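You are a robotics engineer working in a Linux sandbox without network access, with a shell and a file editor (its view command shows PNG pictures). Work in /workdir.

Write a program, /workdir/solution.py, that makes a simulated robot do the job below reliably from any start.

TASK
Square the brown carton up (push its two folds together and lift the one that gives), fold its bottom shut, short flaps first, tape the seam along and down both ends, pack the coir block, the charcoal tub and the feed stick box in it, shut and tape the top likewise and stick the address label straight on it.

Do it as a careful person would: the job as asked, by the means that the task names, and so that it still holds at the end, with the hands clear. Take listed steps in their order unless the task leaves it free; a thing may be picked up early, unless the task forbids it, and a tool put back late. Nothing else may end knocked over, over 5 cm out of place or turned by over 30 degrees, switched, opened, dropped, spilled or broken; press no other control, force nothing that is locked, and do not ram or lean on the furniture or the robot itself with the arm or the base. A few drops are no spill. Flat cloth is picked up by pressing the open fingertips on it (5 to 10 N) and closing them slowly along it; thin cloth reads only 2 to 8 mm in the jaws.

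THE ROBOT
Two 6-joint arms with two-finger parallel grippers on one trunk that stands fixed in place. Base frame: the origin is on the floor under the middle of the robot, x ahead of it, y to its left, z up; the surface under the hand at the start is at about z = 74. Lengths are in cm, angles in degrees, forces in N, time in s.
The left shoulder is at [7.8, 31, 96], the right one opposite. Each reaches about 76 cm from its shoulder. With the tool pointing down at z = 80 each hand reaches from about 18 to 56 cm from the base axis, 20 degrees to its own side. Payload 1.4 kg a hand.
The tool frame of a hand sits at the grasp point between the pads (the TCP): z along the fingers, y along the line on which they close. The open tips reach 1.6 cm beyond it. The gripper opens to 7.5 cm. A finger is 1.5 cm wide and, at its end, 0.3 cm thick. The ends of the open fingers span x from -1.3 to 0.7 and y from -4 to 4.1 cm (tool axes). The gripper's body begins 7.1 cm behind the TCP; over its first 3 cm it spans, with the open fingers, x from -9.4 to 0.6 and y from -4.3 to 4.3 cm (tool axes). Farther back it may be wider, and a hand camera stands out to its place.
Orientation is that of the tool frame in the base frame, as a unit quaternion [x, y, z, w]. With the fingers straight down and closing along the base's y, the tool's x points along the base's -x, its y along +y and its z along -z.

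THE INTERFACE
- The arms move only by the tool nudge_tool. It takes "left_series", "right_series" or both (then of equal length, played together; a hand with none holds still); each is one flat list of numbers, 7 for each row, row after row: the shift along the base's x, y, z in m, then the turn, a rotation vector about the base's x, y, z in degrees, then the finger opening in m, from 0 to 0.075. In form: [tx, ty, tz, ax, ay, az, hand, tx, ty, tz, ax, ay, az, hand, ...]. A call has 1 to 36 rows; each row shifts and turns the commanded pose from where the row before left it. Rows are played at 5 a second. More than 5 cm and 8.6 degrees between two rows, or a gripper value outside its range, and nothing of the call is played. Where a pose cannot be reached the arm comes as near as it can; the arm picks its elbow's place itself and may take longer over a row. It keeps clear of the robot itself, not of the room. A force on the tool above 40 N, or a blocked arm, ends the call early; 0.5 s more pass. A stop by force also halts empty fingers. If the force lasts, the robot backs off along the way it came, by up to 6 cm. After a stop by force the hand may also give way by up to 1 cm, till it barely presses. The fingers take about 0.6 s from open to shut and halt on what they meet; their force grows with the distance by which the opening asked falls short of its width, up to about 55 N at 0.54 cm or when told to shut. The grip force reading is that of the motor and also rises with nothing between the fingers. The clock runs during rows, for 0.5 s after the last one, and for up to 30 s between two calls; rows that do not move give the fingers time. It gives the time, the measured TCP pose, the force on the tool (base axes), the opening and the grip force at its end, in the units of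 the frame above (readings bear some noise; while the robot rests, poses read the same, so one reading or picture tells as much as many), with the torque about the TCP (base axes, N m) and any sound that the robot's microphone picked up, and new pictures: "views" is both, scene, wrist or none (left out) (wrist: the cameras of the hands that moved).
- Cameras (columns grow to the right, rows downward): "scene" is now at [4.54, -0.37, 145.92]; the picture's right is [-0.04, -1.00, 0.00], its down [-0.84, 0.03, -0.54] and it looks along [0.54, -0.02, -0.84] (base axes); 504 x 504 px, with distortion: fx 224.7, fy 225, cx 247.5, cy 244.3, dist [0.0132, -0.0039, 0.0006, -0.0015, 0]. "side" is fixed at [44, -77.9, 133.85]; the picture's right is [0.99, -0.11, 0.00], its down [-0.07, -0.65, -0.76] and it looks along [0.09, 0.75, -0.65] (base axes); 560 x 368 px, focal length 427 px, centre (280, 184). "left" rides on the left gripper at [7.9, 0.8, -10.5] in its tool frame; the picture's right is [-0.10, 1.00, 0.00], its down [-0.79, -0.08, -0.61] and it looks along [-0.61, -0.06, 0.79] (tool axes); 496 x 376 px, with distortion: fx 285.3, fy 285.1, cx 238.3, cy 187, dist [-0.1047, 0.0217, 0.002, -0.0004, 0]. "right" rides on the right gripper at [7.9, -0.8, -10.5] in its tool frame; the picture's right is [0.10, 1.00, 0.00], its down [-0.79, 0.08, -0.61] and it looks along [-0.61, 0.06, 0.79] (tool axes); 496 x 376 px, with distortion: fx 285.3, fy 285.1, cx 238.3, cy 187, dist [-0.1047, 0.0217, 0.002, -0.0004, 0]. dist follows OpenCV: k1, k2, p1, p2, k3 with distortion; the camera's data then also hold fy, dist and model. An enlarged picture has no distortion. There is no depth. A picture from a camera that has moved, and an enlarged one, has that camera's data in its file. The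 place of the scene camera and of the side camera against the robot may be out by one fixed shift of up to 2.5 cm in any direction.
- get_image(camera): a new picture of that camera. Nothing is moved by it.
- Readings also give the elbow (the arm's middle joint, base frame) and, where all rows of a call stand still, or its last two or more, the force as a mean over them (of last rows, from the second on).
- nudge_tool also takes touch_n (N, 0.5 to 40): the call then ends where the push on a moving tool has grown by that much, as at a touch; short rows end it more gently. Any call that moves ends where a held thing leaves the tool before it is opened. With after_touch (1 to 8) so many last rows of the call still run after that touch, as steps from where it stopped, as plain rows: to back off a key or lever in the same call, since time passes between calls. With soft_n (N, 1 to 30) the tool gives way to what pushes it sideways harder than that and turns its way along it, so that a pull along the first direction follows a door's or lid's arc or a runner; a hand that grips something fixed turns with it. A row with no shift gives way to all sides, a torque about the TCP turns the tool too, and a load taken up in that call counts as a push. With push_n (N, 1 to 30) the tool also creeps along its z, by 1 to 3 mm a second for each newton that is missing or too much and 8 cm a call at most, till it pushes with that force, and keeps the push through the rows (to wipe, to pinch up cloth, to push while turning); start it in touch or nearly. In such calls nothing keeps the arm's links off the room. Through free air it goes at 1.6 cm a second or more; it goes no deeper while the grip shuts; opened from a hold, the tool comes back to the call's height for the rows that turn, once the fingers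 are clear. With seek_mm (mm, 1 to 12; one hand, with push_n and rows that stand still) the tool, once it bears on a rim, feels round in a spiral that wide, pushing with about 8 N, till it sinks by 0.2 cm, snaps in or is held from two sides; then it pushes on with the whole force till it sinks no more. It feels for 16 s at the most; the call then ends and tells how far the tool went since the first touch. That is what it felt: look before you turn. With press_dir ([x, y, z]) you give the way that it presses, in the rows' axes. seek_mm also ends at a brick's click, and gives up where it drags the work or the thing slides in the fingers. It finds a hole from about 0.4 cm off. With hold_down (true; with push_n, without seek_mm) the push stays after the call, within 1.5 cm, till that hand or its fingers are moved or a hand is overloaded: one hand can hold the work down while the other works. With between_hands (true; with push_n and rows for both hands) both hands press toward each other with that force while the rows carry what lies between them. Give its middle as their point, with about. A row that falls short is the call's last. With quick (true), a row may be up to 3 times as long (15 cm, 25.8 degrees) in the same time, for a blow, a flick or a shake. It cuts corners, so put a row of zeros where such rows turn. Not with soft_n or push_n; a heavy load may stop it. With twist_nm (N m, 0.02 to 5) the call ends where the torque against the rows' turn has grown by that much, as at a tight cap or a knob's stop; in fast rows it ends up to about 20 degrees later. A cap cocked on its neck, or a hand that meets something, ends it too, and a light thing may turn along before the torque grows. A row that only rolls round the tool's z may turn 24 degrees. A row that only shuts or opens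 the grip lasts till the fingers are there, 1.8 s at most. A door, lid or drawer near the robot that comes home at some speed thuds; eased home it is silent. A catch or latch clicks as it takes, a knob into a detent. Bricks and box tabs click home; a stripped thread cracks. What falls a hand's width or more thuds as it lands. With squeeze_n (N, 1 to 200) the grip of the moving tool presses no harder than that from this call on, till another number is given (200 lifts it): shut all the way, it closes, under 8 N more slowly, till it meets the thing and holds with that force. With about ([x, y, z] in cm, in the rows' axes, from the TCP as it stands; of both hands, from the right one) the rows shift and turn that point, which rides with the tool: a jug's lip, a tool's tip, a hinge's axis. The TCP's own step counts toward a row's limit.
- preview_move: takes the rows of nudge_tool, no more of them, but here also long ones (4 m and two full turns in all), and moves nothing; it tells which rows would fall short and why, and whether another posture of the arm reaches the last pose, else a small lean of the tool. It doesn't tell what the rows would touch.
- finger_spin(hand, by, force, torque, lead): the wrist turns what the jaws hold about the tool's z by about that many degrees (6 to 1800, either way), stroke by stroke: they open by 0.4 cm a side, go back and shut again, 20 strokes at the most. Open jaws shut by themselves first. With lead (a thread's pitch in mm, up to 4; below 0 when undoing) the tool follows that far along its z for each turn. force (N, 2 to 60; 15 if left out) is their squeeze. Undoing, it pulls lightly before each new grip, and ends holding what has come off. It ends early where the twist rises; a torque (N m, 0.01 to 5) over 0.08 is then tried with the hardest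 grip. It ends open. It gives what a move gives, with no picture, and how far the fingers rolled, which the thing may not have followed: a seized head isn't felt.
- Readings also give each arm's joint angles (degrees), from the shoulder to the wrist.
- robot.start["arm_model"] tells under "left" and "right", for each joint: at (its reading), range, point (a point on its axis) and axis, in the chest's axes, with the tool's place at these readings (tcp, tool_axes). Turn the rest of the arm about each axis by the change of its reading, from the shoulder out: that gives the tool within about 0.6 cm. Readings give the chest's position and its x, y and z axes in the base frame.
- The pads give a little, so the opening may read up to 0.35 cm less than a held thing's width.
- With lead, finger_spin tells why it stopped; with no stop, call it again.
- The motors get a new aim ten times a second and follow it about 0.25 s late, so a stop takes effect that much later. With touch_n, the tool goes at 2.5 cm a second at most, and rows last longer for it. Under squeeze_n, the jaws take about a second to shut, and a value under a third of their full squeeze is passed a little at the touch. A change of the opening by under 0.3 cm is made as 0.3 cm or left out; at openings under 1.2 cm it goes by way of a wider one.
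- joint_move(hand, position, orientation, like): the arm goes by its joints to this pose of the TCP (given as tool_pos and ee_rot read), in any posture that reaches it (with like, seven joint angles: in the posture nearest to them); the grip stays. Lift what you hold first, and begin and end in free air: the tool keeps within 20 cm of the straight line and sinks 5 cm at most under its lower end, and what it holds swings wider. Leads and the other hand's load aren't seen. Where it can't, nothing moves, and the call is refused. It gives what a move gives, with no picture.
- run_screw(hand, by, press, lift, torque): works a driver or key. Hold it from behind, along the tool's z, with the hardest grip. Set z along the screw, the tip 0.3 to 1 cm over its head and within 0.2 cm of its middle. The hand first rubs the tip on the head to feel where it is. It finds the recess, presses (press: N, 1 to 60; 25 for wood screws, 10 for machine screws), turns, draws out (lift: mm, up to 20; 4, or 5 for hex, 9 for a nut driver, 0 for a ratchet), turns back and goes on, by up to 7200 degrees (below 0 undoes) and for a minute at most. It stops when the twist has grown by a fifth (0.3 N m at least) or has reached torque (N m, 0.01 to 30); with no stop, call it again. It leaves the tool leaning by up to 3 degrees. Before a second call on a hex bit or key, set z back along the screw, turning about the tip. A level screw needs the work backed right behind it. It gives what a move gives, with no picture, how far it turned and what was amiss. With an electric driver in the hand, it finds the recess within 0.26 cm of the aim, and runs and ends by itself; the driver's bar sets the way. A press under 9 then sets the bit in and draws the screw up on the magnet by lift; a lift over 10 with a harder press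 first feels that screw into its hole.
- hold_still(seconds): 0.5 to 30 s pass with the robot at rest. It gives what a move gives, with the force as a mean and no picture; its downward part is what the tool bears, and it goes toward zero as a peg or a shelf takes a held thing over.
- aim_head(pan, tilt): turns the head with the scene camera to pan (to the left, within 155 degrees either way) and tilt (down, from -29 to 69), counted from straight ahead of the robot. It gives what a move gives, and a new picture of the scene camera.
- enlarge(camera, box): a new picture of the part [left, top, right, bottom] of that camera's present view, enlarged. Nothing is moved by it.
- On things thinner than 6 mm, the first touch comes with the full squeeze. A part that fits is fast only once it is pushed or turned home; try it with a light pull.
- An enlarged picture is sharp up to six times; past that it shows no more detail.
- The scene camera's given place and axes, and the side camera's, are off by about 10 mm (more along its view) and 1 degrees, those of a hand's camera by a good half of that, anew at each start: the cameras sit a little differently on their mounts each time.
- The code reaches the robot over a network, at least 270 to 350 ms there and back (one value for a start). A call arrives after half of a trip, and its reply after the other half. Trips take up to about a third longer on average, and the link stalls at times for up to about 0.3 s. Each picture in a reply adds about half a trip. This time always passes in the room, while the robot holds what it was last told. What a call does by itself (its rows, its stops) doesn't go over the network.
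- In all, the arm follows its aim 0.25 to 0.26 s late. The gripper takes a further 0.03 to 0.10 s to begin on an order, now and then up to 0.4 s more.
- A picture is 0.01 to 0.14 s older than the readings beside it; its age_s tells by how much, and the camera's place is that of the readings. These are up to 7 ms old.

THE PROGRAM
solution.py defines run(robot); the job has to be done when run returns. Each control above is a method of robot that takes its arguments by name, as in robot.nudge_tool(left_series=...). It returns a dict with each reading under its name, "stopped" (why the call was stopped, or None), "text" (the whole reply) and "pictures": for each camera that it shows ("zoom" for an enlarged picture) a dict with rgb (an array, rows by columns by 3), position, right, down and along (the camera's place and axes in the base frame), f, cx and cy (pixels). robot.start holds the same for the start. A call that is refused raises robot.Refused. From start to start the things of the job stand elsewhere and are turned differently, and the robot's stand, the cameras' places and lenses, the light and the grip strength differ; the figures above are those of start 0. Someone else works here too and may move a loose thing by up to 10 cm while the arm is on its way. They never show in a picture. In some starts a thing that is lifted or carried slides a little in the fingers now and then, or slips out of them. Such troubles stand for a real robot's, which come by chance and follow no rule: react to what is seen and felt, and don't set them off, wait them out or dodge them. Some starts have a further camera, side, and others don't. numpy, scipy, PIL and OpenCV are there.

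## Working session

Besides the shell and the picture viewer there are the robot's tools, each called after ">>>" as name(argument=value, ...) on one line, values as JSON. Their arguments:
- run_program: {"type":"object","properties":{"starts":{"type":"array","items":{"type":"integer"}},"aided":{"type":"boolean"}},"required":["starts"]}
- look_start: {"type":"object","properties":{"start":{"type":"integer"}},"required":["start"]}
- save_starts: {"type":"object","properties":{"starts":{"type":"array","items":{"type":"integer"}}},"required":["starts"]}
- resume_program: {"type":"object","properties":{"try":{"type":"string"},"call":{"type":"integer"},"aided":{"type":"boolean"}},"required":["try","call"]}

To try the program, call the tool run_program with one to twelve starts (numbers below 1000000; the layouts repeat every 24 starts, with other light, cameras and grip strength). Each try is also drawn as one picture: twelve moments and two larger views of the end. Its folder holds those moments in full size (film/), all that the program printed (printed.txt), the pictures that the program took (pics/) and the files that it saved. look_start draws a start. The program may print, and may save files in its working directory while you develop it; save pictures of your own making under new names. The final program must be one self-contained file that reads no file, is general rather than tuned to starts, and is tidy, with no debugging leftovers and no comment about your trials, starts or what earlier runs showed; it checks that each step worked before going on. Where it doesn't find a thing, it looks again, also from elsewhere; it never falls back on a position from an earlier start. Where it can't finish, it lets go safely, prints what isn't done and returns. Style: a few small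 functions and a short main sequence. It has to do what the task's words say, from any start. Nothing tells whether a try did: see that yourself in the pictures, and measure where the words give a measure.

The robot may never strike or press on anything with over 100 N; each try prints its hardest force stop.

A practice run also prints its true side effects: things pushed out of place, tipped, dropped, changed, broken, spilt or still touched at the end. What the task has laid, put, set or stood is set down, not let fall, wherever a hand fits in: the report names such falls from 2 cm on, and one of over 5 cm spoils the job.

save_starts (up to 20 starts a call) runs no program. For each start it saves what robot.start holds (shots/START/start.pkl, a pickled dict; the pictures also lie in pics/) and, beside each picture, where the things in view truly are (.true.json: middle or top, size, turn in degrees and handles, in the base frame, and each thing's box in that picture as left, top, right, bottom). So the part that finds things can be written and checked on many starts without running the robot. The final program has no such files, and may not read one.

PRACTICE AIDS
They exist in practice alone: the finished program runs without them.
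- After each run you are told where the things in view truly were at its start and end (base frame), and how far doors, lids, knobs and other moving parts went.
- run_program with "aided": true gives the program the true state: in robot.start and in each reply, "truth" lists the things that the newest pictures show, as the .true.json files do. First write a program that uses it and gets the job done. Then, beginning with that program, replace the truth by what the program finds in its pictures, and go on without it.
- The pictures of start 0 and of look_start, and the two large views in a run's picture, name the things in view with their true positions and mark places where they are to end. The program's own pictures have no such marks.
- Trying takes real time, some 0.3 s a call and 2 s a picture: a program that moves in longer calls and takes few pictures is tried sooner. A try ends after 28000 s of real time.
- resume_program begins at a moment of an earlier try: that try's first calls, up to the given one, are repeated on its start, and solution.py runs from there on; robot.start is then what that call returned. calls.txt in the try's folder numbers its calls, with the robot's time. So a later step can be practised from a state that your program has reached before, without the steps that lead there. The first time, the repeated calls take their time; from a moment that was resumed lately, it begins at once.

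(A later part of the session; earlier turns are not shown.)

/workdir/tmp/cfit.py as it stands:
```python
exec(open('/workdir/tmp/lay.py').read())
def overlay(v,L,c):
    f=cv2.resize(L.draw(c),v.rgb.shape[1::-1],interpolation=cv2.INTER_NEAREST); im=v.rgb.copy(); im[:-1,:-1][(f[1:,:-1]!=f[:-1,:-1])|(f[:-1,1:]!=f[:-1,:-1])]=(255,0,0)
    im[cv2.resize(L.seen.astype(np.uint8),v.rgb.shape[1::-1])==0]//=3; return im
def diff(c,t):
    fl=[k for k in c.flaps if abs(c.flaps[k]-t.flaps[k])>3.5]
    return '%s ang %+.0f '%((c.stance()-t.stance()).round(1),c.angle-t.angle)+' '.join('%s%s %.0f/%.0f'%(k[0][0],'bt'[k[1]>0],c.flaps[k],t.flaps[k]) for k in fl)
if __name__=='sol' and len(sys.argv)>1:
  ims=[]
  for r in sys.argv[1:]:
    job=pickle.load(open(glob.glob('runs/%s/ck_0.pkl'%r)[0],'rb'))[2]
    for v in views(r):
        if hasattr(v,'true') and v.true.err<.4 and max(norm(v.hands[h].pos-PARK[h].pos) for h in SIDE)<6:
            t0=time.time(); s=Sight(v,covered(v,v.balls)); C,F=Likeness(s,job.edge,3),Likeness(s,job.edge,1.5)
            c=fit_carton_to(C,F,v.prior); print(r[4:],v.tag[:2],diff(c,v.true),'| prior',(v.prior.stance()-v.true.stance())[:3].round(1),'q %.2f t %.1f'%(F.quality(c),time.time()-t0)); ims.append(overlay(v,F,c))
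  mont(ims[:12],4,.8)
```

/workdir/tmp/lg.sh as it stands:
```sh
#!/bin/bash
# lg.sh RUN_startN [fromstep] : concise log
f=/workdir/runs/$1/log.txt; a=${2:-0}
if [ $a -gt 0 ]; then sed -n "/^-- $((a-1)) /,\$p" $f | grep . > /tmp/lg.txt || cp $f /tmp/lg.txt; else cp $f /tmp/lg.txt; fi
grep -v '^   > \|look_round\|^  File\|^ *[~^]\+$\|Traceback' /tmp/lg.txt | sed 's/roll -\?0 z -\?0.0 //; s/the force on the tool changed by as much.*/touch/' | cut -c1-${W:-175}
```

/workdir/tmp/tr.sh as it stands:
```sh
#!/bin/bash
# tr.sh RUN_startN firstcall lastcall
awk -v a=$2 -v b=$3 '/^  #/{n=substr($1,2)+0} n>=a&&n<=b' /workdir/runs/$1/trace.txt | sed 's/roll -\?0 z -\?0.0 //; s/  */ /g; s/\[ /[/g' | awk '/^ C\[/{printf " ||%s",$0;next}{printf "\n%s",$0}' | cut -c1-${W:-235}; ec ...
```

```bash
cd /workdir; cat src/k_tape.py
```

```text
# ---------------------------------------------------------------- the tape gun

GUN_WEIGHT, GUN_MIDDLE = 4.5, vec(2.5, 0, 2.7)
GUN_BALLS = np.array([(*(ROLL + 2.9 * heading(a)), 2.9) for a in range(0, 360, 45)]
                     + [(x, -1.7, 3, 1.6) for x in (-14, -11.5, -9, -6.5, -4)]
                     + [(14.2, -5.1, z, 1.25) for z in (1.2, 3, 4.6)] + [(12.5, -3, z, 0.8) for z in (0.8, 3, 5)])


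def gun_grip(tilt, along, side, lean=0):
    """The tool pose on the gun's handle; side is 1 with the hand's camera towards the roll, else -1."""
    return Pose((along, -1.7, 2.6), rot(X, lean) @ tool_axes(vec(sin(tilt), 0, -cos(tilt)), X * side))


TAPING_GRIP = gun_grip(10, -4.8, 1)


def grip_rooms(job, gun, grip):
    """The margins of the open right hand beside the gun's roll, on the lying gun and above it."""
    boxes = job.space.boxes([GUN])
    yield Boxes(KINDS[GUN].boxes[:4]).gaps(carried(grip, hand_balls(5))).min() - 1
    yield job.space.room("right", gun @ grip, boxes, 5) + 1
    yield job.space.room("right", gun @ grip + Z * 8, boxes, 5)


def take_gun(job, grip):
    pick_up(job, "right", GUN, job.places[GUN], grip, GUN_BALLS, 2.2, 5, 200)


def leave_gun(job, place):
    rig, pose = job.rig, place @ job.held["right"][1]
    job.space.travel("right", pose + Z * 4, speed=3)
    rig.feel("right", [pose + Z * 0.2], 0.7, 14)
    rig.set_grip("right", 5)
    job.release("right")
    job.put(GUN, place)
    rig.move({"right": pose + Z * 8}, speed=2)
    job.park("right")
    locate(job, GUN, radius=20)


def move_gun(job, places):
    """Carries the gun to the first of these places that can be reached."""
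    locate(job, GUN)
    grips = [grip for grip in product(range(-10, 31, 10), (-5, -6.5, -8), (-1, 1), (0, -14, 14, -24, 24))
             if min(grip_rooms(job, job.places[GUN], gun_grip(*grip))) > 0.2]
    rooms = lambda o: chain(grip_rooms(job, places[o[0]], gun_grip(*o[1:4])), grip_rooms(job, job.places[GUN], gun_grip(*o[1:])))
    place, *grip = job.space.best([(place, *grip) for place in range(len(places)) for grip in grips], rooms, "move the tape gun",
                                  lambda o: o[0] / len(places) + abs(o[1] - 10) / 60 - (o[2] + 5) / 6 + abs(o[4]) / 15, enough=1.5)
    take_gun(job, gun_grip(*grip))
    job.hold("right", GUN, gun_grip(*grip[:3]), GUN_BALLS)
    leave_gun(job, places[place])


def lay_gun_ready(job):
    """Lays the gun aside, turned so that the hand can take it the way round that taping needs."""
    if GUN in job.turned and min(grip_rooms(job, job.places[GUN], TAPING_GRIP)) > 0.5:
        return
    roll, things = job.homes[GUN] @ ROLL, job.space.boxes([GUN, "table"])
    gap = lambda place: things.gaps(carried(place, GUN_BALLS)).min()
    places = [placed(vec(x, y, roll[2]), rot(Z, yaw), ROLL) for x, y, yaw in product(
        np.arange(job.edge + 8, roll[0] + 1, 2), range(-62, -47, 2), (35, 42, 50, 60))]
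    places = [place for place in places if gap(place) > 1.5 and min(grip_rooms(job, place, TAPING_GRIP)) > 1.2]
    move_gun(job, sorted(places, key=lambda place: norm(place @ ROLL - (41, -59, 77)) - min(gap(place), 8))[:40])
    job.turned.add(GUN)


def put_gun_back(job):
    for attempt in range(4):
        off, turn = job.places[GUN].gap(job.homes[GUN])
        if off < 3 and turn < 20:
            return
        try:
            move_gun(job, [job.homes[GUN] @ Pose(shift, rot(Z, yaw)) for yaw in (0, 12, -12) for shift in (0 * X, -1.5 * X, Y - X)])
        except NoWay:
            lay_gun_ready(job)
    raise Failed("the tape gun is not back in its place")


# ---------------------------------------------------------------- taping

def seam_frame(carton, end):
    """The middle of the shut end's outer face, with y along the seam to the left and z up."""
    middle = carton.middle() + carton.pose.axes[:, 0] * end * (HEIGHT / 2 + CARD)
    return level(*middle[:2], carton.stance()[2], middle[2])


def gun_pose(seam, along, height, lean):
    """The tool pose that puts the roller there, the handle leaning ahead of it."""
    down, ahead = seam.axes @ vec(0, -sin(lean), -cos(lean)), seam.axes @ vec(0, cos(lean), -sin(lean))
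    return placed(seam @ vec(0, along, height), np.column_stack([down, -ahead, cross(ahead, down)]), ROLLER) @ TAPING_GRIP


class Strip:
    """A strip of tape being laid; `aim` is the seam as the hand has to follow it to keep the roller on it."""

    def __init__(self, job, seam):
        self.job, self.rig, self.seam, self.aim = job, job.rig, seam, seam

    def poses(self, points):
        """What to aim at for each point (along, height, lean, push along, push up) of the roller's way."""
        held, press = TAPING_GRIP.inverse(), self.job.press
        return [press("right", press("right", gun_pose(self.aim, *point[:3]), Z * GUN_WEIGHT, held @ GUN_MIDDLE),
                      self.aim.axes @ vec(0, *point[3:]), held @ ROLLER) for point in points]

    def roll(self, *points, speed=0.8):
        """Leads the roller through these points and gives what was heard."""
        self.rig.move({"right": self.poses(points)}, speed=speed, rest=2)
        return self.rig.state["text"]

    def roller(self):
        return self.aim.inverse() @ (self.rig.pose("right") @ (TAPING_GRIP.inverse() @ ROLLER))

    def centre(self):
        """Steers by what the head sees: the seam's dark line, and the edge between the roller's black end and its tape."""
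        middle, across = vec(0, self.roller()[1], max(self.roller()[2], 1.2)), np.arange(-7, 4, 0.05)
        view = self.rig.zoom(around_point(self.seam @ middle, 7))
        tint = tints(cv2.GaussianBlur(view.rgb, (0, 0), 1)) - view.grey
        cuts = lambda points: [sample(tint[..., k], view.pixels(self.seam @ (np.array(points)[:, None] + across[:, None] * X)))
                               for k in (0, 2)]
        facing = unit((self.seam.inverse() @ view.camera.pos - middle) * (0, 1, 1))
        red, bright = np.mean(cuts([middle + 1.2 * rot(X, turn) @ facing for turn in range(-30, 31, 15)]), axis=1)
        edge = max(range(36, 162), key=lambda k: (red + bright)[k + 4] - (red + bright)[k - 4])
        if red[edge + 7] - red[edge - 7] > 0.2 and min(bright[edge - 34], bright[edge + 7]) - bright[edge - 7] > 0.4:
            self.aim -= self.seam.axes[:, 0] * np.clip(across[edge] + 2.6, -2, 2)
        red, bright = cuts([Y * along for along in np.clip(middle[1] + np.arange(1.5, 6.1, 0.5), -10.5, 10.5)])
        beside = lambda values: np.minimum(np.roll(values, 8, 1), np.roll(values, -8, 1))
        dip = np.median((beside(bright) - bright) * (beside(red) > 0.1), axis=0) * (abs(across) < 3)
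        if dip.max() > 0.7:
            self.aim, self.seam = (frame + frame.axes[:, 0] * across[dip.argmax()] for frame in (self.aim, self.seam))

    def up_first_wall(self):
        """Rolls up the first wall till the roller is felt to slip over the edge."""
        self.roll((-15, 2.5, -25, 0, 0), speed=2)
        self.centre()
        self.roll((-15, -4.8, -25, 0, 0), speed=2)
        start = self.roll((-14, -4.8, -25, 0, 0), (-12.5, -4.8, -25, 5, 0), speed=0.5)
        if " rip" not in start + self.roll((self.roller()[1], -3.2, -25, 4.2, 0)):
            raise Failed("the tape did not stick on the first wall")
        wall, sounds = self.roller()[1], ""
        for height in np.arange(-2.5, 4, 0.7):
            sounds += self.roll((wall, height, -25, 4.2, 0))
            if self.roller()[1] > wall + 1:
                self.aim += self.seam.axes @ vec(0.5, 0, height - 0.5)
                return sounds + self.roll((wall + 1, 1.2, -25, 1, -7))
        raise Failed("the tape gun did not get over the first edge")

    def along_top(self, *points):
        sounds = ""
        for along, lean, push in points:
            self.centre()
            sounds += self.roll((along, 1.2, lean, 1, -push))
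        return sounds

    def over_last_edge(self):
        """Rolls on till the roller is felt to spring off the edge, and a little way down the last wall."""
        self.centre()
        top = min(1.2, self.roller()[2] + 0.2)
        lead = lambda along: self.roller() @ vec(0, 1, -1) - along
        sounds, before = self.roll((8.5, top, 45, 1, -6)), lead(8.5)
        for along in np.arange(9.2, 12.8, 0.7):
            sounds += self.roll((along, top, 45, 1, -6))
            if lead(along) > before + 1.3:
                break
        self.wall = along + 0.8
        return sounds + self.roll((self.wall, -1.7, 53, -1, 0))

    def down_last_wall(self):
        """Rolls half way down the wall and tells whether the tape was heard to unroll there."""
        sounds = self.roll((self.wall, -2, 53, -4.5, 0), (self.wall, -3.7, 53, -4.5, 0))
        whole = "snap" not in sounds
        return (sounds + self.roll((self.wall, -5.3, 53, -4.5, 0))).count(" rip") > 1 and whole

    def cut(self):
        """Tilts the gun till its blade meets the wall, and draws it off."""
        for lean in (35, 25, 15):
            if "snap" in self.roll((self.wall, -5.3, lean, -4.5, 0)):
                break
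        self.roll((self.wall + 2.5, -5.3, lean, 0, 0))


def bear_down(job, pose, asked, force):
    """The left fingertips press down at about this pose, and harder until they feel the force."""
    for attempt in range(6):
        job.rig.move({"left": job.press("left", pose, -Z * asked)}, speed=0.6, rest=3)
        missing = force - job.rig.force("left")[2]
        if missing < 3:
            return
        if attempt and missing > force - 6:
            break
        asked += min(0.9 * missing, 12)
    raise Failed("the left hand found no hold on the carton")


def hold_flaps(job, seam, end):
    """The open left hand presses both long flaps shut ahead of the gun."""
    space, shut = job.space, job.around(job.carton.changed(flaps={(wall, end): 90 for wall in LONG}))
    gun = space.balls("right", gun_pose(seam, 0, 1.2, 0))

    turns = tips_first(rot(X, -lean) @ tool_axes(-Z, Y * side) for lean in range(10, 70, 5) for side in (1, -1))
    pose = lambda axes, height: touching(seam @ vec(0, 8.5, height), seam.axes @ axes, Z, OPEN)

    def rooms(axes):
        yield space.room("left", pose(axes, 0), shut, OPEN, gun, (pose(axes, 0) @ TIP, 6))
        yield space.room("left", pose(axes, 6.5), space.boxes(), OPEN)
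    choice = space.best(turns, rooms, "hold the flaps", lambda axes: 2.3 * abs(axes[1, 2] + sin(35)))
    space.travel("left", pose(choice, 6.5), width=OPEN)
    met = 4.5 if min(job.carton.flaps[wall, end] for wall in LONG) < 55 else 0.3
    job.rig.move({"left": [job.press("left", pose(choice, height), -Z * 22 * max(0, 1 - height / met))
                           for height in (5, 4, 3, 2, 1, 0.3)]}, speed=0.6)
    bear_down(job, pose(choice, 0), 22, 20)
    job.expect(job.carton.changed(flaps={(wall, end): 90 for wall in LONG}))
    return pose(choice, 0)


def hold_carton(job, strip):
    """The left fingertips press on the far flap, clear of the gun's way over the last edge."""
    space, boxes, seam = job.space, job.space.boxes(), strip.seam
    way = [(0, 1.2, 0, 1, -10), (4, 1.2, 20, 1, -10), (8.5, 1.2, 45, 1, -6), (12.5, 1.2, 46, 1, -6),
           (13.3, -1.5, 54, -1, 0), (13.3, -5.5, 54, -4.5, 0)]
    gun = np.vstack([space.balls("right", gun_pose(seam, *point[:3])) for point in way])
    turns = [axes for axes in tips_first(tool_turns(72, 12)) if axes[:, 2] @ seam.axes[:, 0] < 0.1]
    pose = lambda o: touching(seam @ vec(5.6, o[1], 0), o[0], Z)

    def rooms(o):
        yield space.room("left", pose(o), boxes, SHUT, gun, (pose(o) @ TIP, 6))
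        yield 0 if job.rig.in_the_way(job.press("left", pose(o), -Z * 28), strip.poses(way)) else 9
    choice = space.best(product(turns, (2, 7)), rooms, "hold the carton", lambda o: 2 + 2 * o[0][2, 2], enough=1.5)
    space.travel("left", pose(choice) + Z * 2.5, width=SHUT)
    bear_down(job, pose(choice), 16, 23)
    return pose(choice)


def lift_off(job, pose):
    job.rig.move({"left": [pose, pose + Z * 3]}, speed=1)


def tape_shows(job, seam):
    """Whether the tape's colour or gloss shows all along the seam, and whether it does down the left wall."""
    top = np.array([(0, along, 0) for along in np.arange(-10, 10.1, 1.25)])
    tail = np.array([(0, LENGTH / 2 + CARD, -depth) for depth in np.arange(1.5, 4.1, 0.5)])
    view = job.rig.zoom(around_point(seam.pos, 15))
    rgb = cv2.GaussianBlur(view.rgb, (0, 0), 1.5)
    colour = lambda line: np.column_stack([sample(part, view.pixels(seam @ line)) for part in cv2.split(rgb)])

    def unlike_card(line):
        card = (tints(colour(line - 4.5 * X)) + tints(colour(line + 4.5 * X))) / 2
        red, yellow, bright = (np.array([tints(colour(line - X)), tints(colour(line + X))]) - card).T
        return (2 * red.clip(0) + abs(yellow) + bright.clip(0)).min(1)
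    dazzling = colour(top)[:, 0] > 248
    return all((unlike_card(top) > 0.12) | dazzling), unlike_card(tail).mean() > 0.08


def tape_seam(job, end):
    shift_to(job, taping_place(job.place), 2.2, 3.5)
    locate(job, GUN)
    lay_gun_ready(job)
    take_gun(job, TAPING_GRIP)
    seam = seam_frame(job.carton, end)
    job.space.travel("right", gun_pose(seam, -16, -5, -22))
    confirm_carton(job)
    held = hold_flaps(job, seam, end)
    see_carton(job, shut=end)
    strip = Strip(job, seam_frame(job.carton, end))
    sounds = strip.up_first_wall() + strip.along_top((-8, -12, 10), (-4, 0, 10), (0, 0, 10))
    lift_off(job, held)
    held = hold_carton(job, strip)
    sounds += strip.along_top((4, 20, 10)) + strip.over_last_edge()
    tail_heard = strip.down_last_wall()
    strip.cut()
    lift_off(job, held)
    job.park("left")
    leave_gun(job, job.places[GUN])
    see_carton(job)
    top_seen, tail_seen = tape_shows(job, seam_frame(job.carton, end))
    job.strips_heard[end] += "snap" not in sounds and tail_heard
    if job.strips_heard[end] < 2 and ("snap" in sounds or not top_seen or not (tail_seen or tail_heard)):
        raise Failed("the tape has a gap")
    job.taped.add(end)
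    job.seen = job.carton.changed(flaps={(wall, end): 90 for wall in LONG + SHORT})
    job.expect(job.seen)
```

```bash
cd /workdir; cat src/j_flaps.py
```

```text
# ---------------------------------------------------------------- folding the flaps

def crease(job, flap, angles):
    """Pinches one flap and bends it to the first of these angles that the hand can follow it to."""
    rig, space, carton = job.rig, job.space, job.carton
    start, sprung = carton.flaps[flap], lambda angle: max(0, 0.52 * angle)
    alongs, skews = ((9.5, 8, 5, 0), range(-90, 91, 10)) if flap[0] in LONG else ((4, 2, 0, -2), range(-40, 41, 10))
    at = lambda angle: carton.changed(flaps={flap: angle})
    grip = lambda o, angle: flap_grip(at(angle), flap, 6, o[2] * np.sign(o[3]), *o[3:])
    itself, others = Boxes([carton.panels()[flap]]), job.around(carton, without=[flap])

    def rooms(o):
        for angle in np.linspace(o[1], start, 8):
            yield space.room(o[0], grip(o, angle), others, 0.3, touch=(grip(o, angle).pos, 2.5))
        yield itself.gaps(carried(grip(o, start), PALM)).min()
        yield itself.gaps(carried(drawn_back(grip(o, start), 4.5), hand_balls(SHUT))).min() + 1
        for angle, back in product((start, sprung(o[1])), (4.5, 2)):
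            yield space.room(o[0], drawn_back(grip(o, angle), back), others, 3) + 0.5
    choice = space.best(product(SIDE, angles, alongs, skews, (1, -1)), rooms, "fold a flap",
                        lambda o: (angles[0] - o[1]) / 20 + abs(o[3]) / 150, enough=1.5)
    hand, most = choice[:2]
    job.park(other_hand(hand))
    space.travel(hand, drawn_back(grip(choice, start), 4.5), width=3)
    confirm_carton(job)
    rig.move({hand: grip(choice, start)}, speed=1.5)
    job.pinch(hand)
    rig.move({hand: [grip(choice, angle) for angle in np.linspace(start, most, 9)[1:]]}, speed=1.2, rest=2)
    rig.move({hand: [grip(choice, angle) for angle in np.linspace(most, sprung(most), 4)[1:]]}, speed=1.2)
    rig.set_grip(hand, 2)
    rig.move({hand: drawn_back(grip(choice, sprung(most)), 4.5)}, speed=1.5)
    job.expect(at(sprung(most) - 1))
    see_carton(job)


def push_flaps(job, walls, end):
    """Both hands push two facing flaps in at once, so that the carton stays where it is."""
    rig, space, carton = job.rig, job.space, job.carton
    if walls == LONG:
        walls = sorted(LONG, key=lambda wall: -carton.wall(wall).axes[0, 2])
    aside, most, force = (0, 108, 0) if walls == SHORT else (1.3, 95, 9)
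    spots = list(product((6, 5), (0, -3, 3))) if walls == SHORT else [(5.3, 0)]
    flaps = {hand: (wall, end) for hand, wall in zip(SIDE, walls)}
    at = lambda angle: carton.changed(flaps={flap: angle for flap in flaps.values()})
    start, turns = min(carton.flaps[flap] for flap in flaps.values()), {}

    def tip(hand, angle, turn, gap=0):
        axes, (depth, across) = turn
        point = carton.flap(*flaps[hand], angle) @ vec(depth, 0, CARD + 0.25 + gap)
        return placed(point + carton.pose.axes @ vec(0, SIDE[hand] * aside, across), axes, TIP)
    for hand in ("right", "left"):
        fence = Pose(carton.middle(), carton.pose.axes) @ Pose(-Y * SIDE[hand] * 10), vec(30, 10, 15)
        keys = [(angle, job.around(at(angle), more=[fence])) for angle in np.linspace(most - 8, start - 15, 6)]
        rooms = lambda turn: (space.room(hand, tip(hand, angle, turn), boxes, SHUT,
                                         touch=(tip(hand, angle, turn) @ TIP, 4)) for angle, boxes in keys)
        turns[hand] = space.best(product(tool_turns(80, 10), spots), rooms, "push a flap in",
                                 lambda turn: 1 + turn[0][2, 2] + (abs(turn[1][1]) - turn[1][0]) / 8, 1.5, -0.2)
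        spots = [turns[hand][1]]
    for hand in SIDE:
        space.travel(hand, tip(hand, start - 15, turns[hand], 0.4), width=SHUT)
    confirm_carton(job)
    push = lambda hand, angle: job.press(hand, tip(hand, angle, turns[hand]), carton.flap(*flaps[hand], angle).axes[:, 2]
                                         * np.interp(angle, (start, most), (0, -force)))
    rig.move({hand: [push(hand, angle) for angle in np.linspace(start - 10, most, 15)] for hand in SIDE}, speed=0.8, rest=4)
    rig.move({hand: [tip(hand, angle, turns[hand]) for angle in np.linspace(most, 30, 6)] for hand in SIDE}, speed=1.5)
    job.expect(at(0.6 * most - 11))
    see_carton(job)


def overbend(job, flap):
    """Squeezes a short flap down against its own wall, so that it springs back to about level."""
    rig, space, carton = job.rig, job.space, job.carton
    up, out = carton.pose.axes[:, 0] * flap[1], carton.wall(flap[0]).axes[:, 2]
    across, depth, span, most = cross(up, out), 3.3, 5.3, 146

    def way(o):
        """Down with the outer fingertip well clear of the wall, then in until it is beside it."""
        _, tilt, lean, side, along = o
        axes = rot(across, lean) @ rot(out, tilt) @ tool_axes(-up, across * side)
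        inner = TIP - Y * np.sign(axes[:, 1] @ out) * span / cos(lean) / 2
        passed = span * sin(lean) / cos(lean) - 1
        return [placed(carton.flap(*flap).pos + across * along - out * inward + up * height, axes, inner)
                for inward, height in (*zip(repeat(3.5), np.linspace(4.5, passed, 4)), (4.1, -1.6), (4.7, -depth))]
    others = job.around(carton, without=[flap, flap[0]])
    choice = space.best(product(SIDE, range(-40, 41, 8), range(0, 26, 5), (1, -1), (-4, -2, 0, 2, 4)),
                        lambda o: (space.room(o[0], pose, others, span) for pose in way(o)[::-1]),
                        "overbend a short flap", lambda o: abs(o[1]) / 80 + o[2] / 30 + abs(o[4]) / 10, enough=1.5)
    hand, lean, poses = choice[0], choice[2], way(choice)
    job.park(other_hand(hand))
    space.travel(hand, poses[0], width=span / cos(lean))
    confirm_carton(job)
    if not rig.feel(hand, poses, 0.8, 18):
        raise Failed("the fingers did not get past the wall's edge")
    rig.set_grip(hand, ((depth * sin(180 - most) + CARD) / cos(180 - most) + CARD) / cos(lean), rest=4, squeeze_n=16)
    rig.wait(15)
    rig.set_grip(hand, span / cos(lean), squeeze_n=200)
    rig.move({hand: poses[::-1]}, speed=1.5)
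    job.expect(carton.changed(flaps={flap: 90}))
    see_carton(job)


def fold_short_flaps(job, end):
    turn_to(job, 180 + 90 * end)
    flaps = [(wall, end) for wall in SHORT]
    least = lambda: min(job.carton.flaps[flap] for flap in flaps)
    for flap in flaps:
        if end == BOTTOM and job.carton.flaps[flap] < 12:
            crease(job, flap, (55, 50, 45, 40))
    if least() < 38:
        shift_to(job, job.place, 3.5, 6)
        push_flaps(job, SHORT, end)
    for flap in flaps:
        if 38 <= job.carton.flaps[flap] < 78:
            overbend(job, flap)
    if least() < 78:
        raise Failed("a short flap stands too high")


def fold_long_flaps(job, end):
    turn_to(job, 180 + 90 * end)
    shift_to(job, job.place, 3.5, 10)
    flaps = [(wall, end) for wall in LONG]
    least = lambda: min(job.carton.flaps[flap] for flap in flaps)
    for flap in flaps:
        if job.carton.flaps[flap] < 22:
            crease(job, flap, (82, 78, 74, 70))
    if 22 <= least() < 38:
        push_flaps(job, LONG, end)
    if least() < 34:
        raise Failed("a long flap stands too high")
```

```bash
cd /workdir; tmp/lg.sh 092_start110 4 | head -14;  tmp/lg.sh 092_start106 11 | cut -c1-200 | head -70
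```

```text
-- 3 stand it bottom up done, call 127, t 402, real 754
    saw C[ 41.7 -20.5  27.3  90. ] ang 86 bb=-9 fb=-2 lb=21 rb=-7 q0.87  err [-0.4  0.7 -0.8 -0.1] ang +1 rb -7/-0
    saw C[ 41.3 -19.7  27.9  90. ] ang 85 bb=-11 fb=-2 lb=21 rb=15 q0.87  err [-0.5  0.8 -1.4 -0.1] ang +1 rb 15/20
    saw C[ 41.5 -19.5  28.9  90. ] ang 89 bb=-12 fb=-2 lb=51 rb=49 q0.80  err [-0.3  0.6 -1.2  0.1] ang +2 rb 49/54
    saw C[ 41.3 -18.3  30.9  90. ] ang 88 bb=-14 lb=91 rb=50 q0.80  err [-0.6  0.7 -1.1 -0.1] ang +1 rb 50/53
  !! #176 overbend:1798 set_. ['stopped in row 2 (right hand): the held thing left the tool; the commanded pose is now the measured one']
    saw C[ 41.1 -17.9  31.   90. ] ang 88 bb=-14 lb=77 rb=89 q0.80  err [-0.6  0.7 -0.7 -0.2] ang +0 rb 89/100
Trouble: a short flap stands too high.
    saw C[ 41.2 -17.9  30.6  90. ] ang 88 bb=-12 lb=79 rb=89 q0.80  err [-0.6  0.7 -1.1 -0.2] ang +1 rb 89/100
-- 4 fold the bottom's short flaps done, call 192, t 626, real 1220
    saw C[ 42.6 -20.2  28.9  90. ] ang 89 bb=-12 lb=78 rb=89 q0.79  err [-0.6  0.7 -1.1 -0.1] ang +1 rb 89/99
    saw C[ 42.1 -20.6  27.9  90. ] ang 89 bb=-14 fb=37 lb=78 rb=89 q0.77  err [-0.5  0.7 -0.7 -0.1] ang +0 
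    saw C[ 41.5 -21.1  26.7  90. ] ang 91 bb=27 fb=39 lb=78 rb=89 q0.79  err [-0.6  0.7 -1.   0. ] ang +2 fb 39/34
    saw C[ 41.2 -21.2  28.1  90. ] ang 89 bb=44 fb=50 lb=78 rb=89 q0.73 SEARCHED err [-0.5  0.7 -0.7 -0.1] ang +1 
-- 10 pack the charcoal tub done, call 427, t 1380, real 2781
    saw C[ 43.6 -24.2  23.8 270. ] ang 87 bb=90 fb=90 lb=90 rb=90 bt=-2 q0.94  err [-0.5 -0.2 -1.1 -0.1] ang -1 
    JAM [array([2., 0., 3.]), array([ 2., -7., 13.])]
    saw C[ 39.5  -3.2 -47.5 270. ] ang 87 bb=90 fb=90 lb=90 rb=90 bt=-3 lt=5 rt=4 q0.95 SEARCHED no truth
Trouble: a short flap stands too high.
    saw C[ 39.5  -3.2 -47.3 270. ] ang 87 bb=90 fb=90 lb=90 rb=90 bt=-2 lt=5 rt=4 q0.96  no truth
  !! #468 walk:1654 trav. ['stopped in row 18 (left hand): the force on the tool passed its limit at 44 N (the readings are from after the stop); the commanded pose is now the
Trouble: a move was stopped in row 18 (left hand): the force on the tool passed its limit at 44 N (the readings are from after the stop).
    saw C[ 39.5  -3.2 -47.4 270. ] ang 87 bb=90 fb=90 lb=90 rb=90 bt=-3 lt=5 rt=4 q0.95  no truth
  !! #479 walk:1654 trav. ['stopped in row 18 (left hand): the force on the tool passed its limit at 40 N (the readings are from after the stop); the commanded pose is now the
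Trouble: a move was stopped in row 18 (left hand): the force on the tool passed its limit at 40 N (the readings are from after the stop).
    saw C[ 39.5  -3.2 -47.4 270. ] ang 87 bb=90 fb=90 lb=90 rb=90 bt=-3 lt=5 rt=4 q0.95  no truth
  !! #490 walk:1654 trav. ['stopped in row 18 (left hand): the force on the tool passed its limit at 44 N (the readings are from after the stop); the commanded pose is now the
Trouble: a move was stopped in row 18 (left hand): the force on the tool passed its limit at 44 N (the readings are from after the stop).
    saw C[ 39.5  -3.2 -47.4 270. ] ang 87 bb=90 fb=90 lb=90 rb=90 bt=-2 lt=6 rt=4 q0.95  no truth
  !! #501 walk:1654 trav. ['stopped in row 18 (left hand): the force on the tool passed its limit at 41 N (the readings are from after the stop); the commanded pose is now the
Trouble: a move was stopped in row 18 (left hand): the force on the tool passed its limit at 41 N (the readings are from after the stop).
    saw C[ 39.5  -3.2 -47.5 270. ] ang 87 bb=90 fb=90 lb=90 rb=90 bt=-2 lt=6 rt=4 q0.95  no truth
  !! #512 walk:1654 trav. ['stopped in row 18 (left hand): the force on the tool passed its limit at 40 N (the readings are from after the stop); the commanded pose is now the
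Trouble: a move was stopped in row 18 (left hand): the force on the tool passed its limit at 40 N (the readings are from after the stop).
    saw C[ 39.5  -3.2 -47.5 270. ] ang 87 bb=90 fb=90 lb=90 rb=90 bt=-3 lt=6 rt=5 q0.95  no truth
  !! #522 walk:1654 trav. ['stopped in row 18 (left hand): the force on the tool passed its limit at 40 N (the readings are from after the stop); the commanded pose is now the
Trouble: a move was stopped in row 18 (left hand): the force on the tool passed its limit at 40 N (the readings are from after the stop).
    saw C[ 39.4  -3.2 -47.8 270. ] ang 87 bb=90 fb=90 lb=90 rb=90 bt=-2 lt=5 rt=5 q0.95  no truth
   no clamp the carton (array([ 0.4,  0.5, -0.8]), array([-0.9,  0.4, -0.2])) [ 1.15  1.15  1.15  1.15  1.15 -0.11  1.95  3.63  2.67  3.63]
   no clamp the carton (array([ 0.6,  0.3, -0.7]), array([-0.8,  0.3, -0.5])) [-1.01 -1.01 -1.01 -1.01 -1.01  0.15  0.89  0.89  0.89  0.89]
Trouble: found no way to clamp the carton.
    saw C[ 39.5  -3.2 -47.7 270. ] ang 87 bb=90 fb=90 lb=90 rb=90 bt=-3 lt=5 rt=5 q0.95  no truth
Trouble: the left hand did not get where it was sent.
    elif not attempt(job,globals()[step.__name__],*args): raise Failed('gave up')
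sol.Failed: gave up
```

```bash
cd /workdir; W=230 tmp/tr.sh 092_start106 427 448; cat src/i_turn.py
```

```text
 #428 t1396 walk:1654 trav. L tip[37.9 -11.3 78.2] lag[0.1 -0.2 -0.1] F[0. -0. 2.] w0.00 || C[43.6 -24.1 22.7 270. ] ang 87 bb=90 fb=90 lb=90 rb=90
 #429 t1400 walk:1654 trav. R tip[48.3 -37.3 78.2] lag[0. -0.1 -0.1] F[-4. 2. 1.] w0.00 || C[43.6 -24.1 22.6 270. ] ang 87 bb=90 fb=90 lb=90 rb=90
 #431 t1403 walk:1656 clam. L tip[38.9 -13.5 78.3] lag[0.2 -0.1 0. ] F[-0. -0. -1.] w0.00 R tip[47.4 -35. 78.2] lag[0.1 -0.2 -0. ] F[3. -3. -1.] w0.00 || C[43.6 -24. 22.6 269.9] ang 87 bb=90 fb=90 lb=90 rb=90
 #432 t1406 walk:1657 clam. L tip[38.7 -13.9 78.5] lag[-1.1 0.9 -2.4] F[-7. 15. 2.] w0.00 R tip[47.2 -34.2 78.2] lag[2. -2.5 -1.1] F[4. -15. 4.] w0.00 || C[43.9 -23.5 21.4 269.9] ang 87 bb=90 fb=90 lb=90 rb=90
 #433 t1409 walk:1658 clam. L tip[38.2 -14.7 78.5] lag[-1. 0.9 -2.6] F[-3. 10. 1.] w0.00 R tip[47.8 -34.5 78.2] lag[2.1 -2.5 -1.2] F[2. -9. 5.] w0.00 || C[44. -24. 24.5 269.9] ang 87 bb=90 fb=90 lb=90 rb=90
 #434 t1411 walk:1659 clam. L tip[37.5 -15. 78.2] lag[-0.9 0.6 -2. ] F[-3. 6. -1.] w0.00 R tip[48.1 -34.6 78.1] lag[1.3 -1.5 -0.9] F[0. -6. 1.] w0.00 || C[44. -24. 25. 270.] ang 87 bb=90 fb=90 lb=90 rb=90
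 #435 t1413 walk:1660 clam. L tip[37.6 -14.8 78.2] lag[0. -0.1 -0. ] F[-2. 1. 0.] w0.00 R tip[48.3 -35.1 78.1] lag[-0. -0. -0.2] F[-0. 0. -1.] w0.00 || C[44.1 -24. 25. 270. ] ang 87 bb=90 fb=90 lb=90 rb=90
 #436 t1414 walk:1661 clam. L tip[36.4 -12.5 77.9] lag[0. -0. -0.3] F[1. -2. -2.] w0.00 R tip[49.4 -37.3 78.3] lag[-0.1 0. 0.1] F[-5. 5. 2.] w0.00 || C[44.1 -24. 25. 270. ] ang 87 bb=90 fb=90 lb=90 rb=90
 #438 t1424 see_carton:1354 park. L tip[25.5 41.1 96.6] lag[-0. -0.2 -0.1] F[3. 0. 0.] w0.00 || C[44.1 -24. 24.9 270.2] ang 87 bb=90 fb=90 lb=90 rb=90
 #439 t1425 see_carton:1354 park. L tip[23.8 41.7 97.6] lag[0.1 -0.1 -0.1] F[2. 1. 0.] w0.00 || C[44.1 -24. 24.9 270.2] ang 87 bb=90 fb=90 lb=90 rb=90
 #440 t1429 see_carton:1354 park. R tip[20.1 -56.6 98.4] lag[0. -0.2 -0. ] F[-0. 2. -0.] w0.00 || C[44.1 -24.1 25. 270.2] roll 0 z -0.1 ang 87 bb=90
 saw C[43.6 -24.2 23.8 270. ] ang 87 bb=90 fb=90 lb=90 rb=90 bt=-2 q0.94 err [-0.5 -0.2 -1.1 -0.1] ang -1 
 > push a flap in (array([0.2, 0.5, -0.9]), array([-0.9, 0.5, 0.1])) 5 0 room 1.3 2s
 > push a flap in (array([0.5, -0.4, -0.8]), array([-0.7, 0.4, -0.6])) 5 0 room 1.7 1s
 #443 t1445 push_flaps:1764 trav. L tip[38.1 -12.3 88.7] lag[0. -0.2 0.2] F[-3. 5. -1.] w0.00 || C[44.1 -24. 25. 270.1] ang 87 bb=90 fb=90 lb=90 rb=90
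 #444 t1449 push_flaps:1764 trav. R tip[49.1 -36.3 88.6] lag[0.1 -0. 0.1] F[-6. 2. 0.] w0.00 || C[44.1 -24. 25. 270.2] ang 87 bb=90 lb=90 rb=90
 #446 t1456 push_flaps:1768 _mv2. L tip[41.7 -18.7 83.4] lag[0.5 -0.4 0.6] F[2. 0. 3.] w0.00 R tip[46.7 -30. 83.7] lag[0.9 0.1 0.9] F[2. -7. 13.] w0.00 || C[42.6 -19.3 20.8 270.1] roll 0 z -0.1 ang 87 bb=90 fb=90 lb=90 lt=77 rt=5
 JAM [array([2., 0., 3.]), array([2., -7., 13.])]



# ---------------------------------------------------------------- turning the carton over

def flap_grip(carton, flap, depth, along, skew, side):
    """The tool pose that pinches a flap at this depth from its crease, coming in its plane at a skew."""
    return carton.flap(*flap) @ Pose((depth, along, CARD / 2), tool_axes(-heading(skew), side * heading(skew + 90)))


def lying_place(job, place):
    return vec(max(49, job.edge + 15.5), place[1] + 3, 25)


def taping_place(place):
    """The carton turned further on the spot, so that the left hand can hold it out of the right arm's way."""
    return vec(*place[:2], min(36, 45.5 + place[1] / 2))


def working_place(job):
    """Where the carton is to stand (x, y, yaw): with its seam in the gun's reach and room round it."""
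    things, square = job.space.boxes(["carton", "table"]), Carton(Pose(), 90)

    def rooms(place):
        for stance in (place, taping_place(place)):
            yield things.gaps(square.moved(*stance, 90).balls()).min()
        yield things.gaps(square.moved(*lying_place(job, place), 180).balls()).min() + 3
    places = product(np.arange(max(43, job.edge + 13), 50.6, 1.5), range(-25, -14, 2), [28])
    return vec(*job.space.best(places, rooms, "make room for the carton",
                               lambda place: (place[0] + abs(place[1] + 21 - 0.4 * (place[0] - 43))) / 3, 8, -1))


def packing_place(job):
    """The working place, or one further right if that leaves too little room to take the goods."""
    goods = Boxes([box for name in SIZES for box in job.space.things[name]])
    gap = goods.gaps(Carton(Pose(), 90).moved(*job.place, 270).balls()).min()
    return job.place - Y * (7.5 - gap) * (gap < 4)


def stand_up(job, goal):
    """Raises the lying carton by its upper long flap until it stands on its top at goal (x, y, yaw)."""
    rig, space, carton, flap = job.rig, job.space, job.carton, ("back", BOTTOM)
    start = carton.stance()
    far = ((carton.corners() - carton.middle()) @ heading(start[2])).max()

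    def pivoted(tip, lift, bend):
        middle = vec(*goal[:2], 0) + heading(goal[2]) * (7.8 * sin(tip) - far * cos(tip) - 7.8)
        return vec(*middle[:2], goal[2], tip, lift, bend)
    path = [carton.moved(*state[:5]).changed(flaps={flap: state[5]}) for state in (
        *np.linspace(vec(*start, 0, -25), pivoted(62, 0.7, -12), 8),
        pivoted(70, 0.3, -13), pivoted(80, 0, -13), pivoted(90, 0.1, -14), pivoted(90, 0, -4))]
    keys = [(path[k], job.around(path[k])) for k in (11, 0, 4, 7)]
    grip = lambda state, o: flap_grip(state, flap, 5.6, *o[1:])
    entry = lambda o: Pose(grip(carton, o).pos, grip(path[0], o).axes)
    before = lambda o: drawn_back(entry(o), 3) + carton.flap(*flap).axes[:, 0] * 4
    after = lambda o: drawn_back(grip(path[-1], o), 3) + Z * 4

    def rooms(o):
        yield space.room(o[0], before(o), space.boxes(), 5)
        yield space.room(o[0], after(o), keys[0][1], 3)
        for state, boxes in keys:
            yield space.room(o[0], grip(state, o), boxes, 0.3, touch=(grip(state, o).pos, 7))
    options = product(SIDE, range(-8, 9, 4), range(-70, 71, 10), (1, -1))
    choice = space.best(options, rooms, "stand the carton up", lambda o: abs(o[1]) / 10 + abs(o[2]) / 100)
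    hand = choice[0]
    job.park(other_hand(hand))
    space.travel(hand, before(choice), width=5)
    rig.move({hand: entry(choice)}, speed=1.5, rest=1)
    confirm_carton(job)
    rig.move({hand: grip(path[0], choice)}, speed=0.5, grip=SHUT)
    job.pinch(hand)
    rig.move({hand: [grip(state, choice) for state in path[1:8]]}, speed=1.5)
    rig.move({hand: [grip(state, choice) for state in path[8:]]}, speed=0.8, rest=2)
    rig.set_grip(hand, 3)
    rig.move({hand: after(choice)}, speed=1.5)
    job.expect(path[-1])


def walk(job, states, hinge, most_roll):
    """Two fingertips take the carton by its end walls like a hinge and lead it through sixteen states.

    Their corners give a better hold than their flat edge does.
    """
    rig, space, force = job.rig, job.space, 12 if job.taped else 5
    path = [job.carton.moved(*state) for state in states]
    keys = [(k, job.around(path[k])) for k in (0, 15, 7, 4, 11)]

    def pose(hand, axes, k, gap=0):
        state, rolled = path[k], min(states[k][3] - states[0][3], most_roll)
        out = state.pose.axes[:, 1] * SIDE[hand]
        point = state.pose @ hinge + out * (LENGTH / 2 + CARD + gap)
        return touching(point, rot(Z, states[k][2]) @ rot(Y, rolled) @ axes, out)
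    turns = {}
    for hand, side in SIDE.items():
        rooms = lambda axes: (space.room(hand, pose(hand, axes, k, gap), boxes, SHUT,
                                         touch=(pose(hand, axes, k) @ TIP, 6)) for gap in (0, 2.5) for k, boxes in keys)
        turns[hand] = space.best(tips_first(tool_turns(75, 15, -Y * side), Y * side), rooms, "clamp the carton",
                                 lambda axes: 2 + 2 * side * axes[1, 2] + 2 * (-side * axes[1, 0] > 0.75), least=-0.1)

    def clamp(steps, force, gap=0, **options):
        rig.move({hand: [job.press(hand, pose(hand, turns[hand], k, gap), -path[k].pose.axes[:, 1] * side * force)
                         for k in steps] for hand, side in SIDE.items()}, **options)
    for hand in SIDE:
        space.travel(hand, pose(hand, turns[hand], 0, 2.5), width=SHUT)
    confirm_carton(job)
    clamp([0], 0, speed=0.8)
    clamp([0], force, speed=0.6, rest=1)
    clamp(range(1, 11), force, speed=2.5)
    clamp(range(11, 16), min(force, 8), speed=1.2, rest=1)
    clamp([15], 0, speed=0.6)
    clamp([15], 0, 2.5, speed=1)
    job.expect(path[-1])


def tip_over(job, goal):
    """Walks the carton over its far edge to goal (x, y, yaw)."""
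    carton, start = job.carton, job.carton.stance()
    rest = 90 * round(start[3] / 90)
    hinge, balance = {90: (vec(-3.2, 0, 3.8), 37), 180: (vec(3.3, 0, 5.9), 42)}[rest]
    far, high = ((carton.corners() - carton.middle()) @ heading(start[2])).max(), carton.middle()[2] - TABLE

    def pivoted(tip, short=0.0):
        middle = vec(*goal[:2], 0) + heading(goal[2]) * (high * sin(tip) - far * cos(tip) - high - short)
        return vec(*middle[:2], goal[2], rest + tip, np.interp(tip - balance, (-5, 0, 12), (1.2, 1.2, 0)))
    walk(job, [*np.linspace(vec(*start, 0), pivoted(balance - 4, 3), 8), pivoted(balance, 1.5),
               *(pivoted(tip) for tip in np.linspace(balance + 6, 90, 7))], hinge, balance)


def shift_to(job, goal, distance, turn):
    """Slides the standing carton to goal (x, y, yaw), unless it is within this distance and turn of it."""
    start = job.carton.stance()
    if norm(start[:2] - goal[:2]) > distance or abs(start[2] - goal[2]) > turn:
        walk(job, np.linspace(vec(*start, 0), vec(*goal, start[3], 0), 16), vec(-1, 0, 7.8), 0)
        see_carton(job)


def turn_to(job, tip):
    """Turns the carton on until it is tipped by this much: 90 is bottom up, 270 upright."""
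    for attempt in range(5):
        now = 90 * round(job.carton.stance()[3] / 90)
        if now == tip:
            return
        if not 0 <= now < tip:
            break
        if now == 0:
            square_up(job)
            job.place = working_place(job)
            job.bay = packing_place(job)
            stand_up(job, job.place)
        else:
            tip_over(job, lying_place(job, job.place) if now == 90 else job.bay)
        see_carton(job)
    raise Failed("the carton does not stand the right way up")
```

```bash
cd /workdir; ls runs/092_start106 runs/092_start106/film; sed -n '/^-- 10 /,$p' runs/092_start106/log.txt | head -40 | cut -c1-250
```

```text
runs/092_start106:
calls.txt
ck_0.pkl
ck_1.pkl
ck_10.pkl
ck_2.pkl
ck_3.pkl
ck_4.pkl
ck_5.pkl
ck_6.pkl
ck_7.pkl
ck_8.pkl
ck_9.pkl
film
film.png
log.txt
pics
printed.txt
solution.py
trace.txt
views.pkl

runs/092_start106/film:
00_0s.png
01_39s.png
02_102s.png
03_159s.png
04_237s.png
05_382s.png
06_552s.png
07_879s.png
08_1031s.png
09_1208s.png
10_1489s.png
11_1692s.png
-- 10 pack the charcoal tub done, call 427, t 1380, real 2781
   > clamp the carton (array([ 0. , -0.9, -0.5]), array([-0.9, -0.2,  0.3])) room 2.2 0s
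   > clamp the carton (array([ 0.6,  0.5, -0.6]), array([-0.8,  0.6, -0.2])) room 1.6 0s
    saw C[ 43.6 -24.2  23.8 270. ] roll 0 z -0.0 ang 87 bb=90 fb=90 lb=90 rb=90 bt=-2 q0.94  err [-0.5 -0.2 -1.1 -0.1] ang -1 
   > push a flap in (array([ 0.2,  0.5, -0.9]), array([-0.9,  0.5,  0.1])) 5 0 room 1.3 2s
   > push a flap in (array([ 0.5, -0.4, -0.8]), array([-0.7,  0.4, -0.6])) 5 0 room 1.7 1s
    JAM [array([2., 0., 3.]), array([ 2., -7., 13.])]
    saw C[ 39.5  -3.2 -47.5 270. ] roll 0 z -0.0 ang 87 bb=90 fb=90 lb=90 rb=90 bt=-3 lt=5 rt=4 q0.95 SEARCHED no truth
Trouble: a short flap stands too high.
    saw C[ 39.5  -3.2 -47.3 270. ] roll 0 z -0.0 ang 87 bb=90 fb=90 lb=90 rb=90 bt=-2 lt=5 rt=4 q0.96  no truth
   > clamp the carton (array([ 0.7, -0.5, -0.5]), array([-0.7, -0.1, -0.7])) room 0.9 0s
   > clamp the carton (array([ 0.4,  0.5, -0.8]), array([-0.9,  0.4, -0.2])) room 0.0 0s
  !! #468 walk:1654 trav. ['stopped in row 18 (left hand): the force on the tool passed its limit at 44 N (the readings are from after the stop); the commanded pose is now the measured one']
Trouble: a move was stopped in row 18 (left hand): the force on the tool passed its limit at 44 N (the readings are from after the stop).
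    saw C[ 39.5  -3.2 -47.4 270. ] roll 0 z -0.0 ang 87 bb=90 fb=90 lb=90 rb=90 bt=-3 lt=5 rt=4 q0.95  no truth
   > clamp the carton (array([ 0.7, -0.5, -0.5]), array([-0.7, -0.1, -0.7])) room 0.9 0s
   > clamp the carton (array([ 0.4,  0.5, -0.8]), array([-0.9,  0.4, -0.2])) room 0.0 0s
  !! #479 walk:1654 trav. ['stopped in row 18 (left hand): the force on the tool passed its limit at 40 N (the readings are from after the stop); the commanded pose is now the measured one']
Trouble: a move was stopped in row 18 (left hand): the force on the tool passed its limit at 40 N (the readings are from after the stop).
    saw C[ 39.5  -3.2 -47.4 270. ] roll 0 z -0.0 ang 87 bb=90 fb=90 lb=90 rb=90 bt=-3 lt=5 rt=4 q0.95  no truth
   > clamp the carton (array([ 0.7, -0.5, -0.5]), array([-0.7, -0.1, -0.7])) room 0.9 0s
   > clamp the carton (array([ 0.4,  0.5, -0.8]), array([-0.9,  0.4, -0.2])) room 0.0 0s
  !! #490 walk:1654 trav. ['stopped in row 18 (left hand): the force on the tool passed its limit at 44 N (the readings are from after the stop); the commanded pose is now the measured one']
Trouble: a move was stopped in row 18 (left hand): the force on the tool passed its limit at 44 N (the readings are from after the stop).
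    saw C[ 39.5  -3.2 -47.4 270. ] roll 0 z -0.0 ang 87 bb=90 fb=90 lb=90 rb=90 bt=-2 lt=6 rt=4 q0.95  no truth
   > clamp the carton (array([ 0.7, -0.5, -0.5]), array([-0.7, -0.1, -0.7])) room 0.9 0s
   > clamp the carton (array([ 0.4,  0.5, -0.8]), array([-0.9,  0.4, -0.2])) room 0.0 0s
  !! #501 walk:1654 trav. ['stopped in row 18 (left hand): the force on the tool passed its limit at 41 N (the readings are from after the stop); the commanded pose is now the measured one']
Trouble: a move was stopped in row 18 (left hand): the force on the tool passed its limit at 41 N (the readings are from after the stop).
    saw C[ 39.5  -3.2 -47.5 270. ] roll 0 z -0.0 ang 87 bb=90 fb=90 lb=90 rb=90 bt=-2 lt=6 rt=4 q0.95  no truth
   > clamp the carton (array([ 0.7, -0.5, -0.5]), array([-0.7, -0.1, -0.7])) room 0.9 0s
   > clamp the carton (array([ 0.4,  0.5, -0.8]), array([-0.9,  0.4, -0.2])) room 0.0 0s
  !! #512 walk:1654 trav. ['stopped in row 18 (left hand): the force on the tool passed its limit at 40 N (the readings are from after the stop); the commanded pose is now the measured one']
Trouble: a move was stopped in row 18 (left hand): the force on the tool passed its limit at 40 N (the readings are from after the stop).
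    saw C[ 39.5  -3.2 -47.5 270. ] roll 0 z -0.0 ang 87 bb=90 fb=90 lb=90 rb=90 bt=-3 lt=6 rt=5 q0.95  no truth
   > clamp the carton (array([ 0.7, -0.5, -0.5]), array([-0.7, -0.1, -0.7])) room 0.9 0s
   > clamp the carton (array([ 0.4,  0.5, -0.8]), array([-0.9,  0.4, -0.2])) room 0.0 0s
  !! #522 walk:1654 trav. ['stopped in row 18 (left hand): the force on the tool passed its limit at 40 N (the readings are from after the stop); the commanded pose is now the measured one']
Trouble: a move was stopped in row 18 (left hand): the force on the tool passed its limit at 40 N (the readings are from after the stop).
    saw C[ 39.4  -3.2 -47.8 270. ] roll 0 z -0.0 ang 87 bb=90 fb=90 lb=90 rb=90 bt=-2 lt=5 rt=5 q0.95  no truth
```

```bash
cd /workdir; grep -n "#44[4-9]\|#45[0-3]" runs/092_start106/trace.txt | cut -c1-420; sed -n 445,452p runs/092_start106/calls.txt | cut -c1-400; grep -c JAM runs/09[12]_*/log.txt runs/08[0-8]_*/log.txt 2>/dev/null | grep -v ":0"
```

```text
768:  #444 t1449 push_flaps:1764 trav. R tip[ 49.1 -36.3  88.6] lag[ 0.1 -0.   0.1] F[-6.  2.  0.] w0.00
770:  #446 t1456 push_flaps:1768 _mv2. L tip[ 41.7 -18.7  83.4] lag[ 0.5 -0.4  0.6] F[2. 0. 3.] w0.00 R tip[ 46.7 -30.   83.7] lag[0.9 0.1 0.9] F[ 2. -7. 13.] w0.00
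773:  #450 t1460 push_flaps:1769 _mv2. L tip[ 40.1 -15.9  88.3] lag[ 0.1  0.  -0.2] F[ 4. -7. -0.] w0.00 R tip[ 47.1 -32.3  88.6] lag[0.  0.2 0.1] F[-5.  3. -0.] w0.00
775:  #452 t1467 see_carton:1354 park. L tip[23.8 41.8 97.6] lag[ 0.  -0.1 -0.1] F[-3. -2. -2.] w0.00
777:  #453 t1470 see_carton:1354 park. R tip[ 20.  -56.4  98.4] lag[ 0.  -0.1  0.1] F[-1.  3. -2.] w0.00
445 1449.6 s enlarge
446 1456.1 s nudge_tool
447 1456.5 s enlarge
448 1457.0 s get_image
449 1457.6 s get_image
450 1459.8 s nudge_tool
451 1460.2 s enlarge
452 1466.7 s nudge_tool
runs/091_start95/log.txt:1
runs/091_start97/log.txt:1
runs/092_start104/log.txt:1
runs/092_start106/log.txt:1
runs/092_start107/log.txt:1
runs/084_start6/log.txt:1
runs/086_start31/log.txt:1
runs/088_start73/log.txt:1
runs/088_start75/log.txt:1
```

```bash
cd /workdir; python tmp/vv.py 092_start106 441 445 447 450 451 452 453 454 2>&1 | tail -12; cat tmp/vv.py
```

```text
5
"""vv.py RUN_startN regex|calls... : montage of the views whose tag matches, with the model's hand balls"""
exec(open('/workdir/tmp/cfit.py').read().split("if __name__")[0])
import re
def show(v,balls=True,k=1):
    im=cv2.resize(v.rgb,None,fx=k,fy=k,interpolation=cv2.INTER_CUBIC)
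    if balls and v.source=='scene':
        for h,p in v.hands.items():
            for b in v.balls:
                if b[3]<.6:
                    d=(v.camera.inverse()@b[:3])[2]; cv2.circle(im,tuple(int(x) for x in v.pixels(b[:3])*k),max(1,int(k*v.focal[0]*b[3]/d)),(0,255,255),1)
    cv2.putText(im,'%d %s'%(v.call,v.tag[:22]),(3,14),0,.5,(255,255,0),1); return im
if __name__=='sol' and len(sys.argv)>2:
    ims=[]
    for a in sys.argv[1:]:
        if '_start' in a: V=views(a)
        elif a[0]=='+': continue
        else: ims+=[show(v) for v in V if (str(v.call)==a if a.isdigit() else re.search(a,v.tag+' '+v.source))]
    n=len(ims); print(n); mont(ims[:16],min(n,2 if n<5 else 3 if n<10 else 4),1.2 if n<5 else .85 if n<10 else .65)
```

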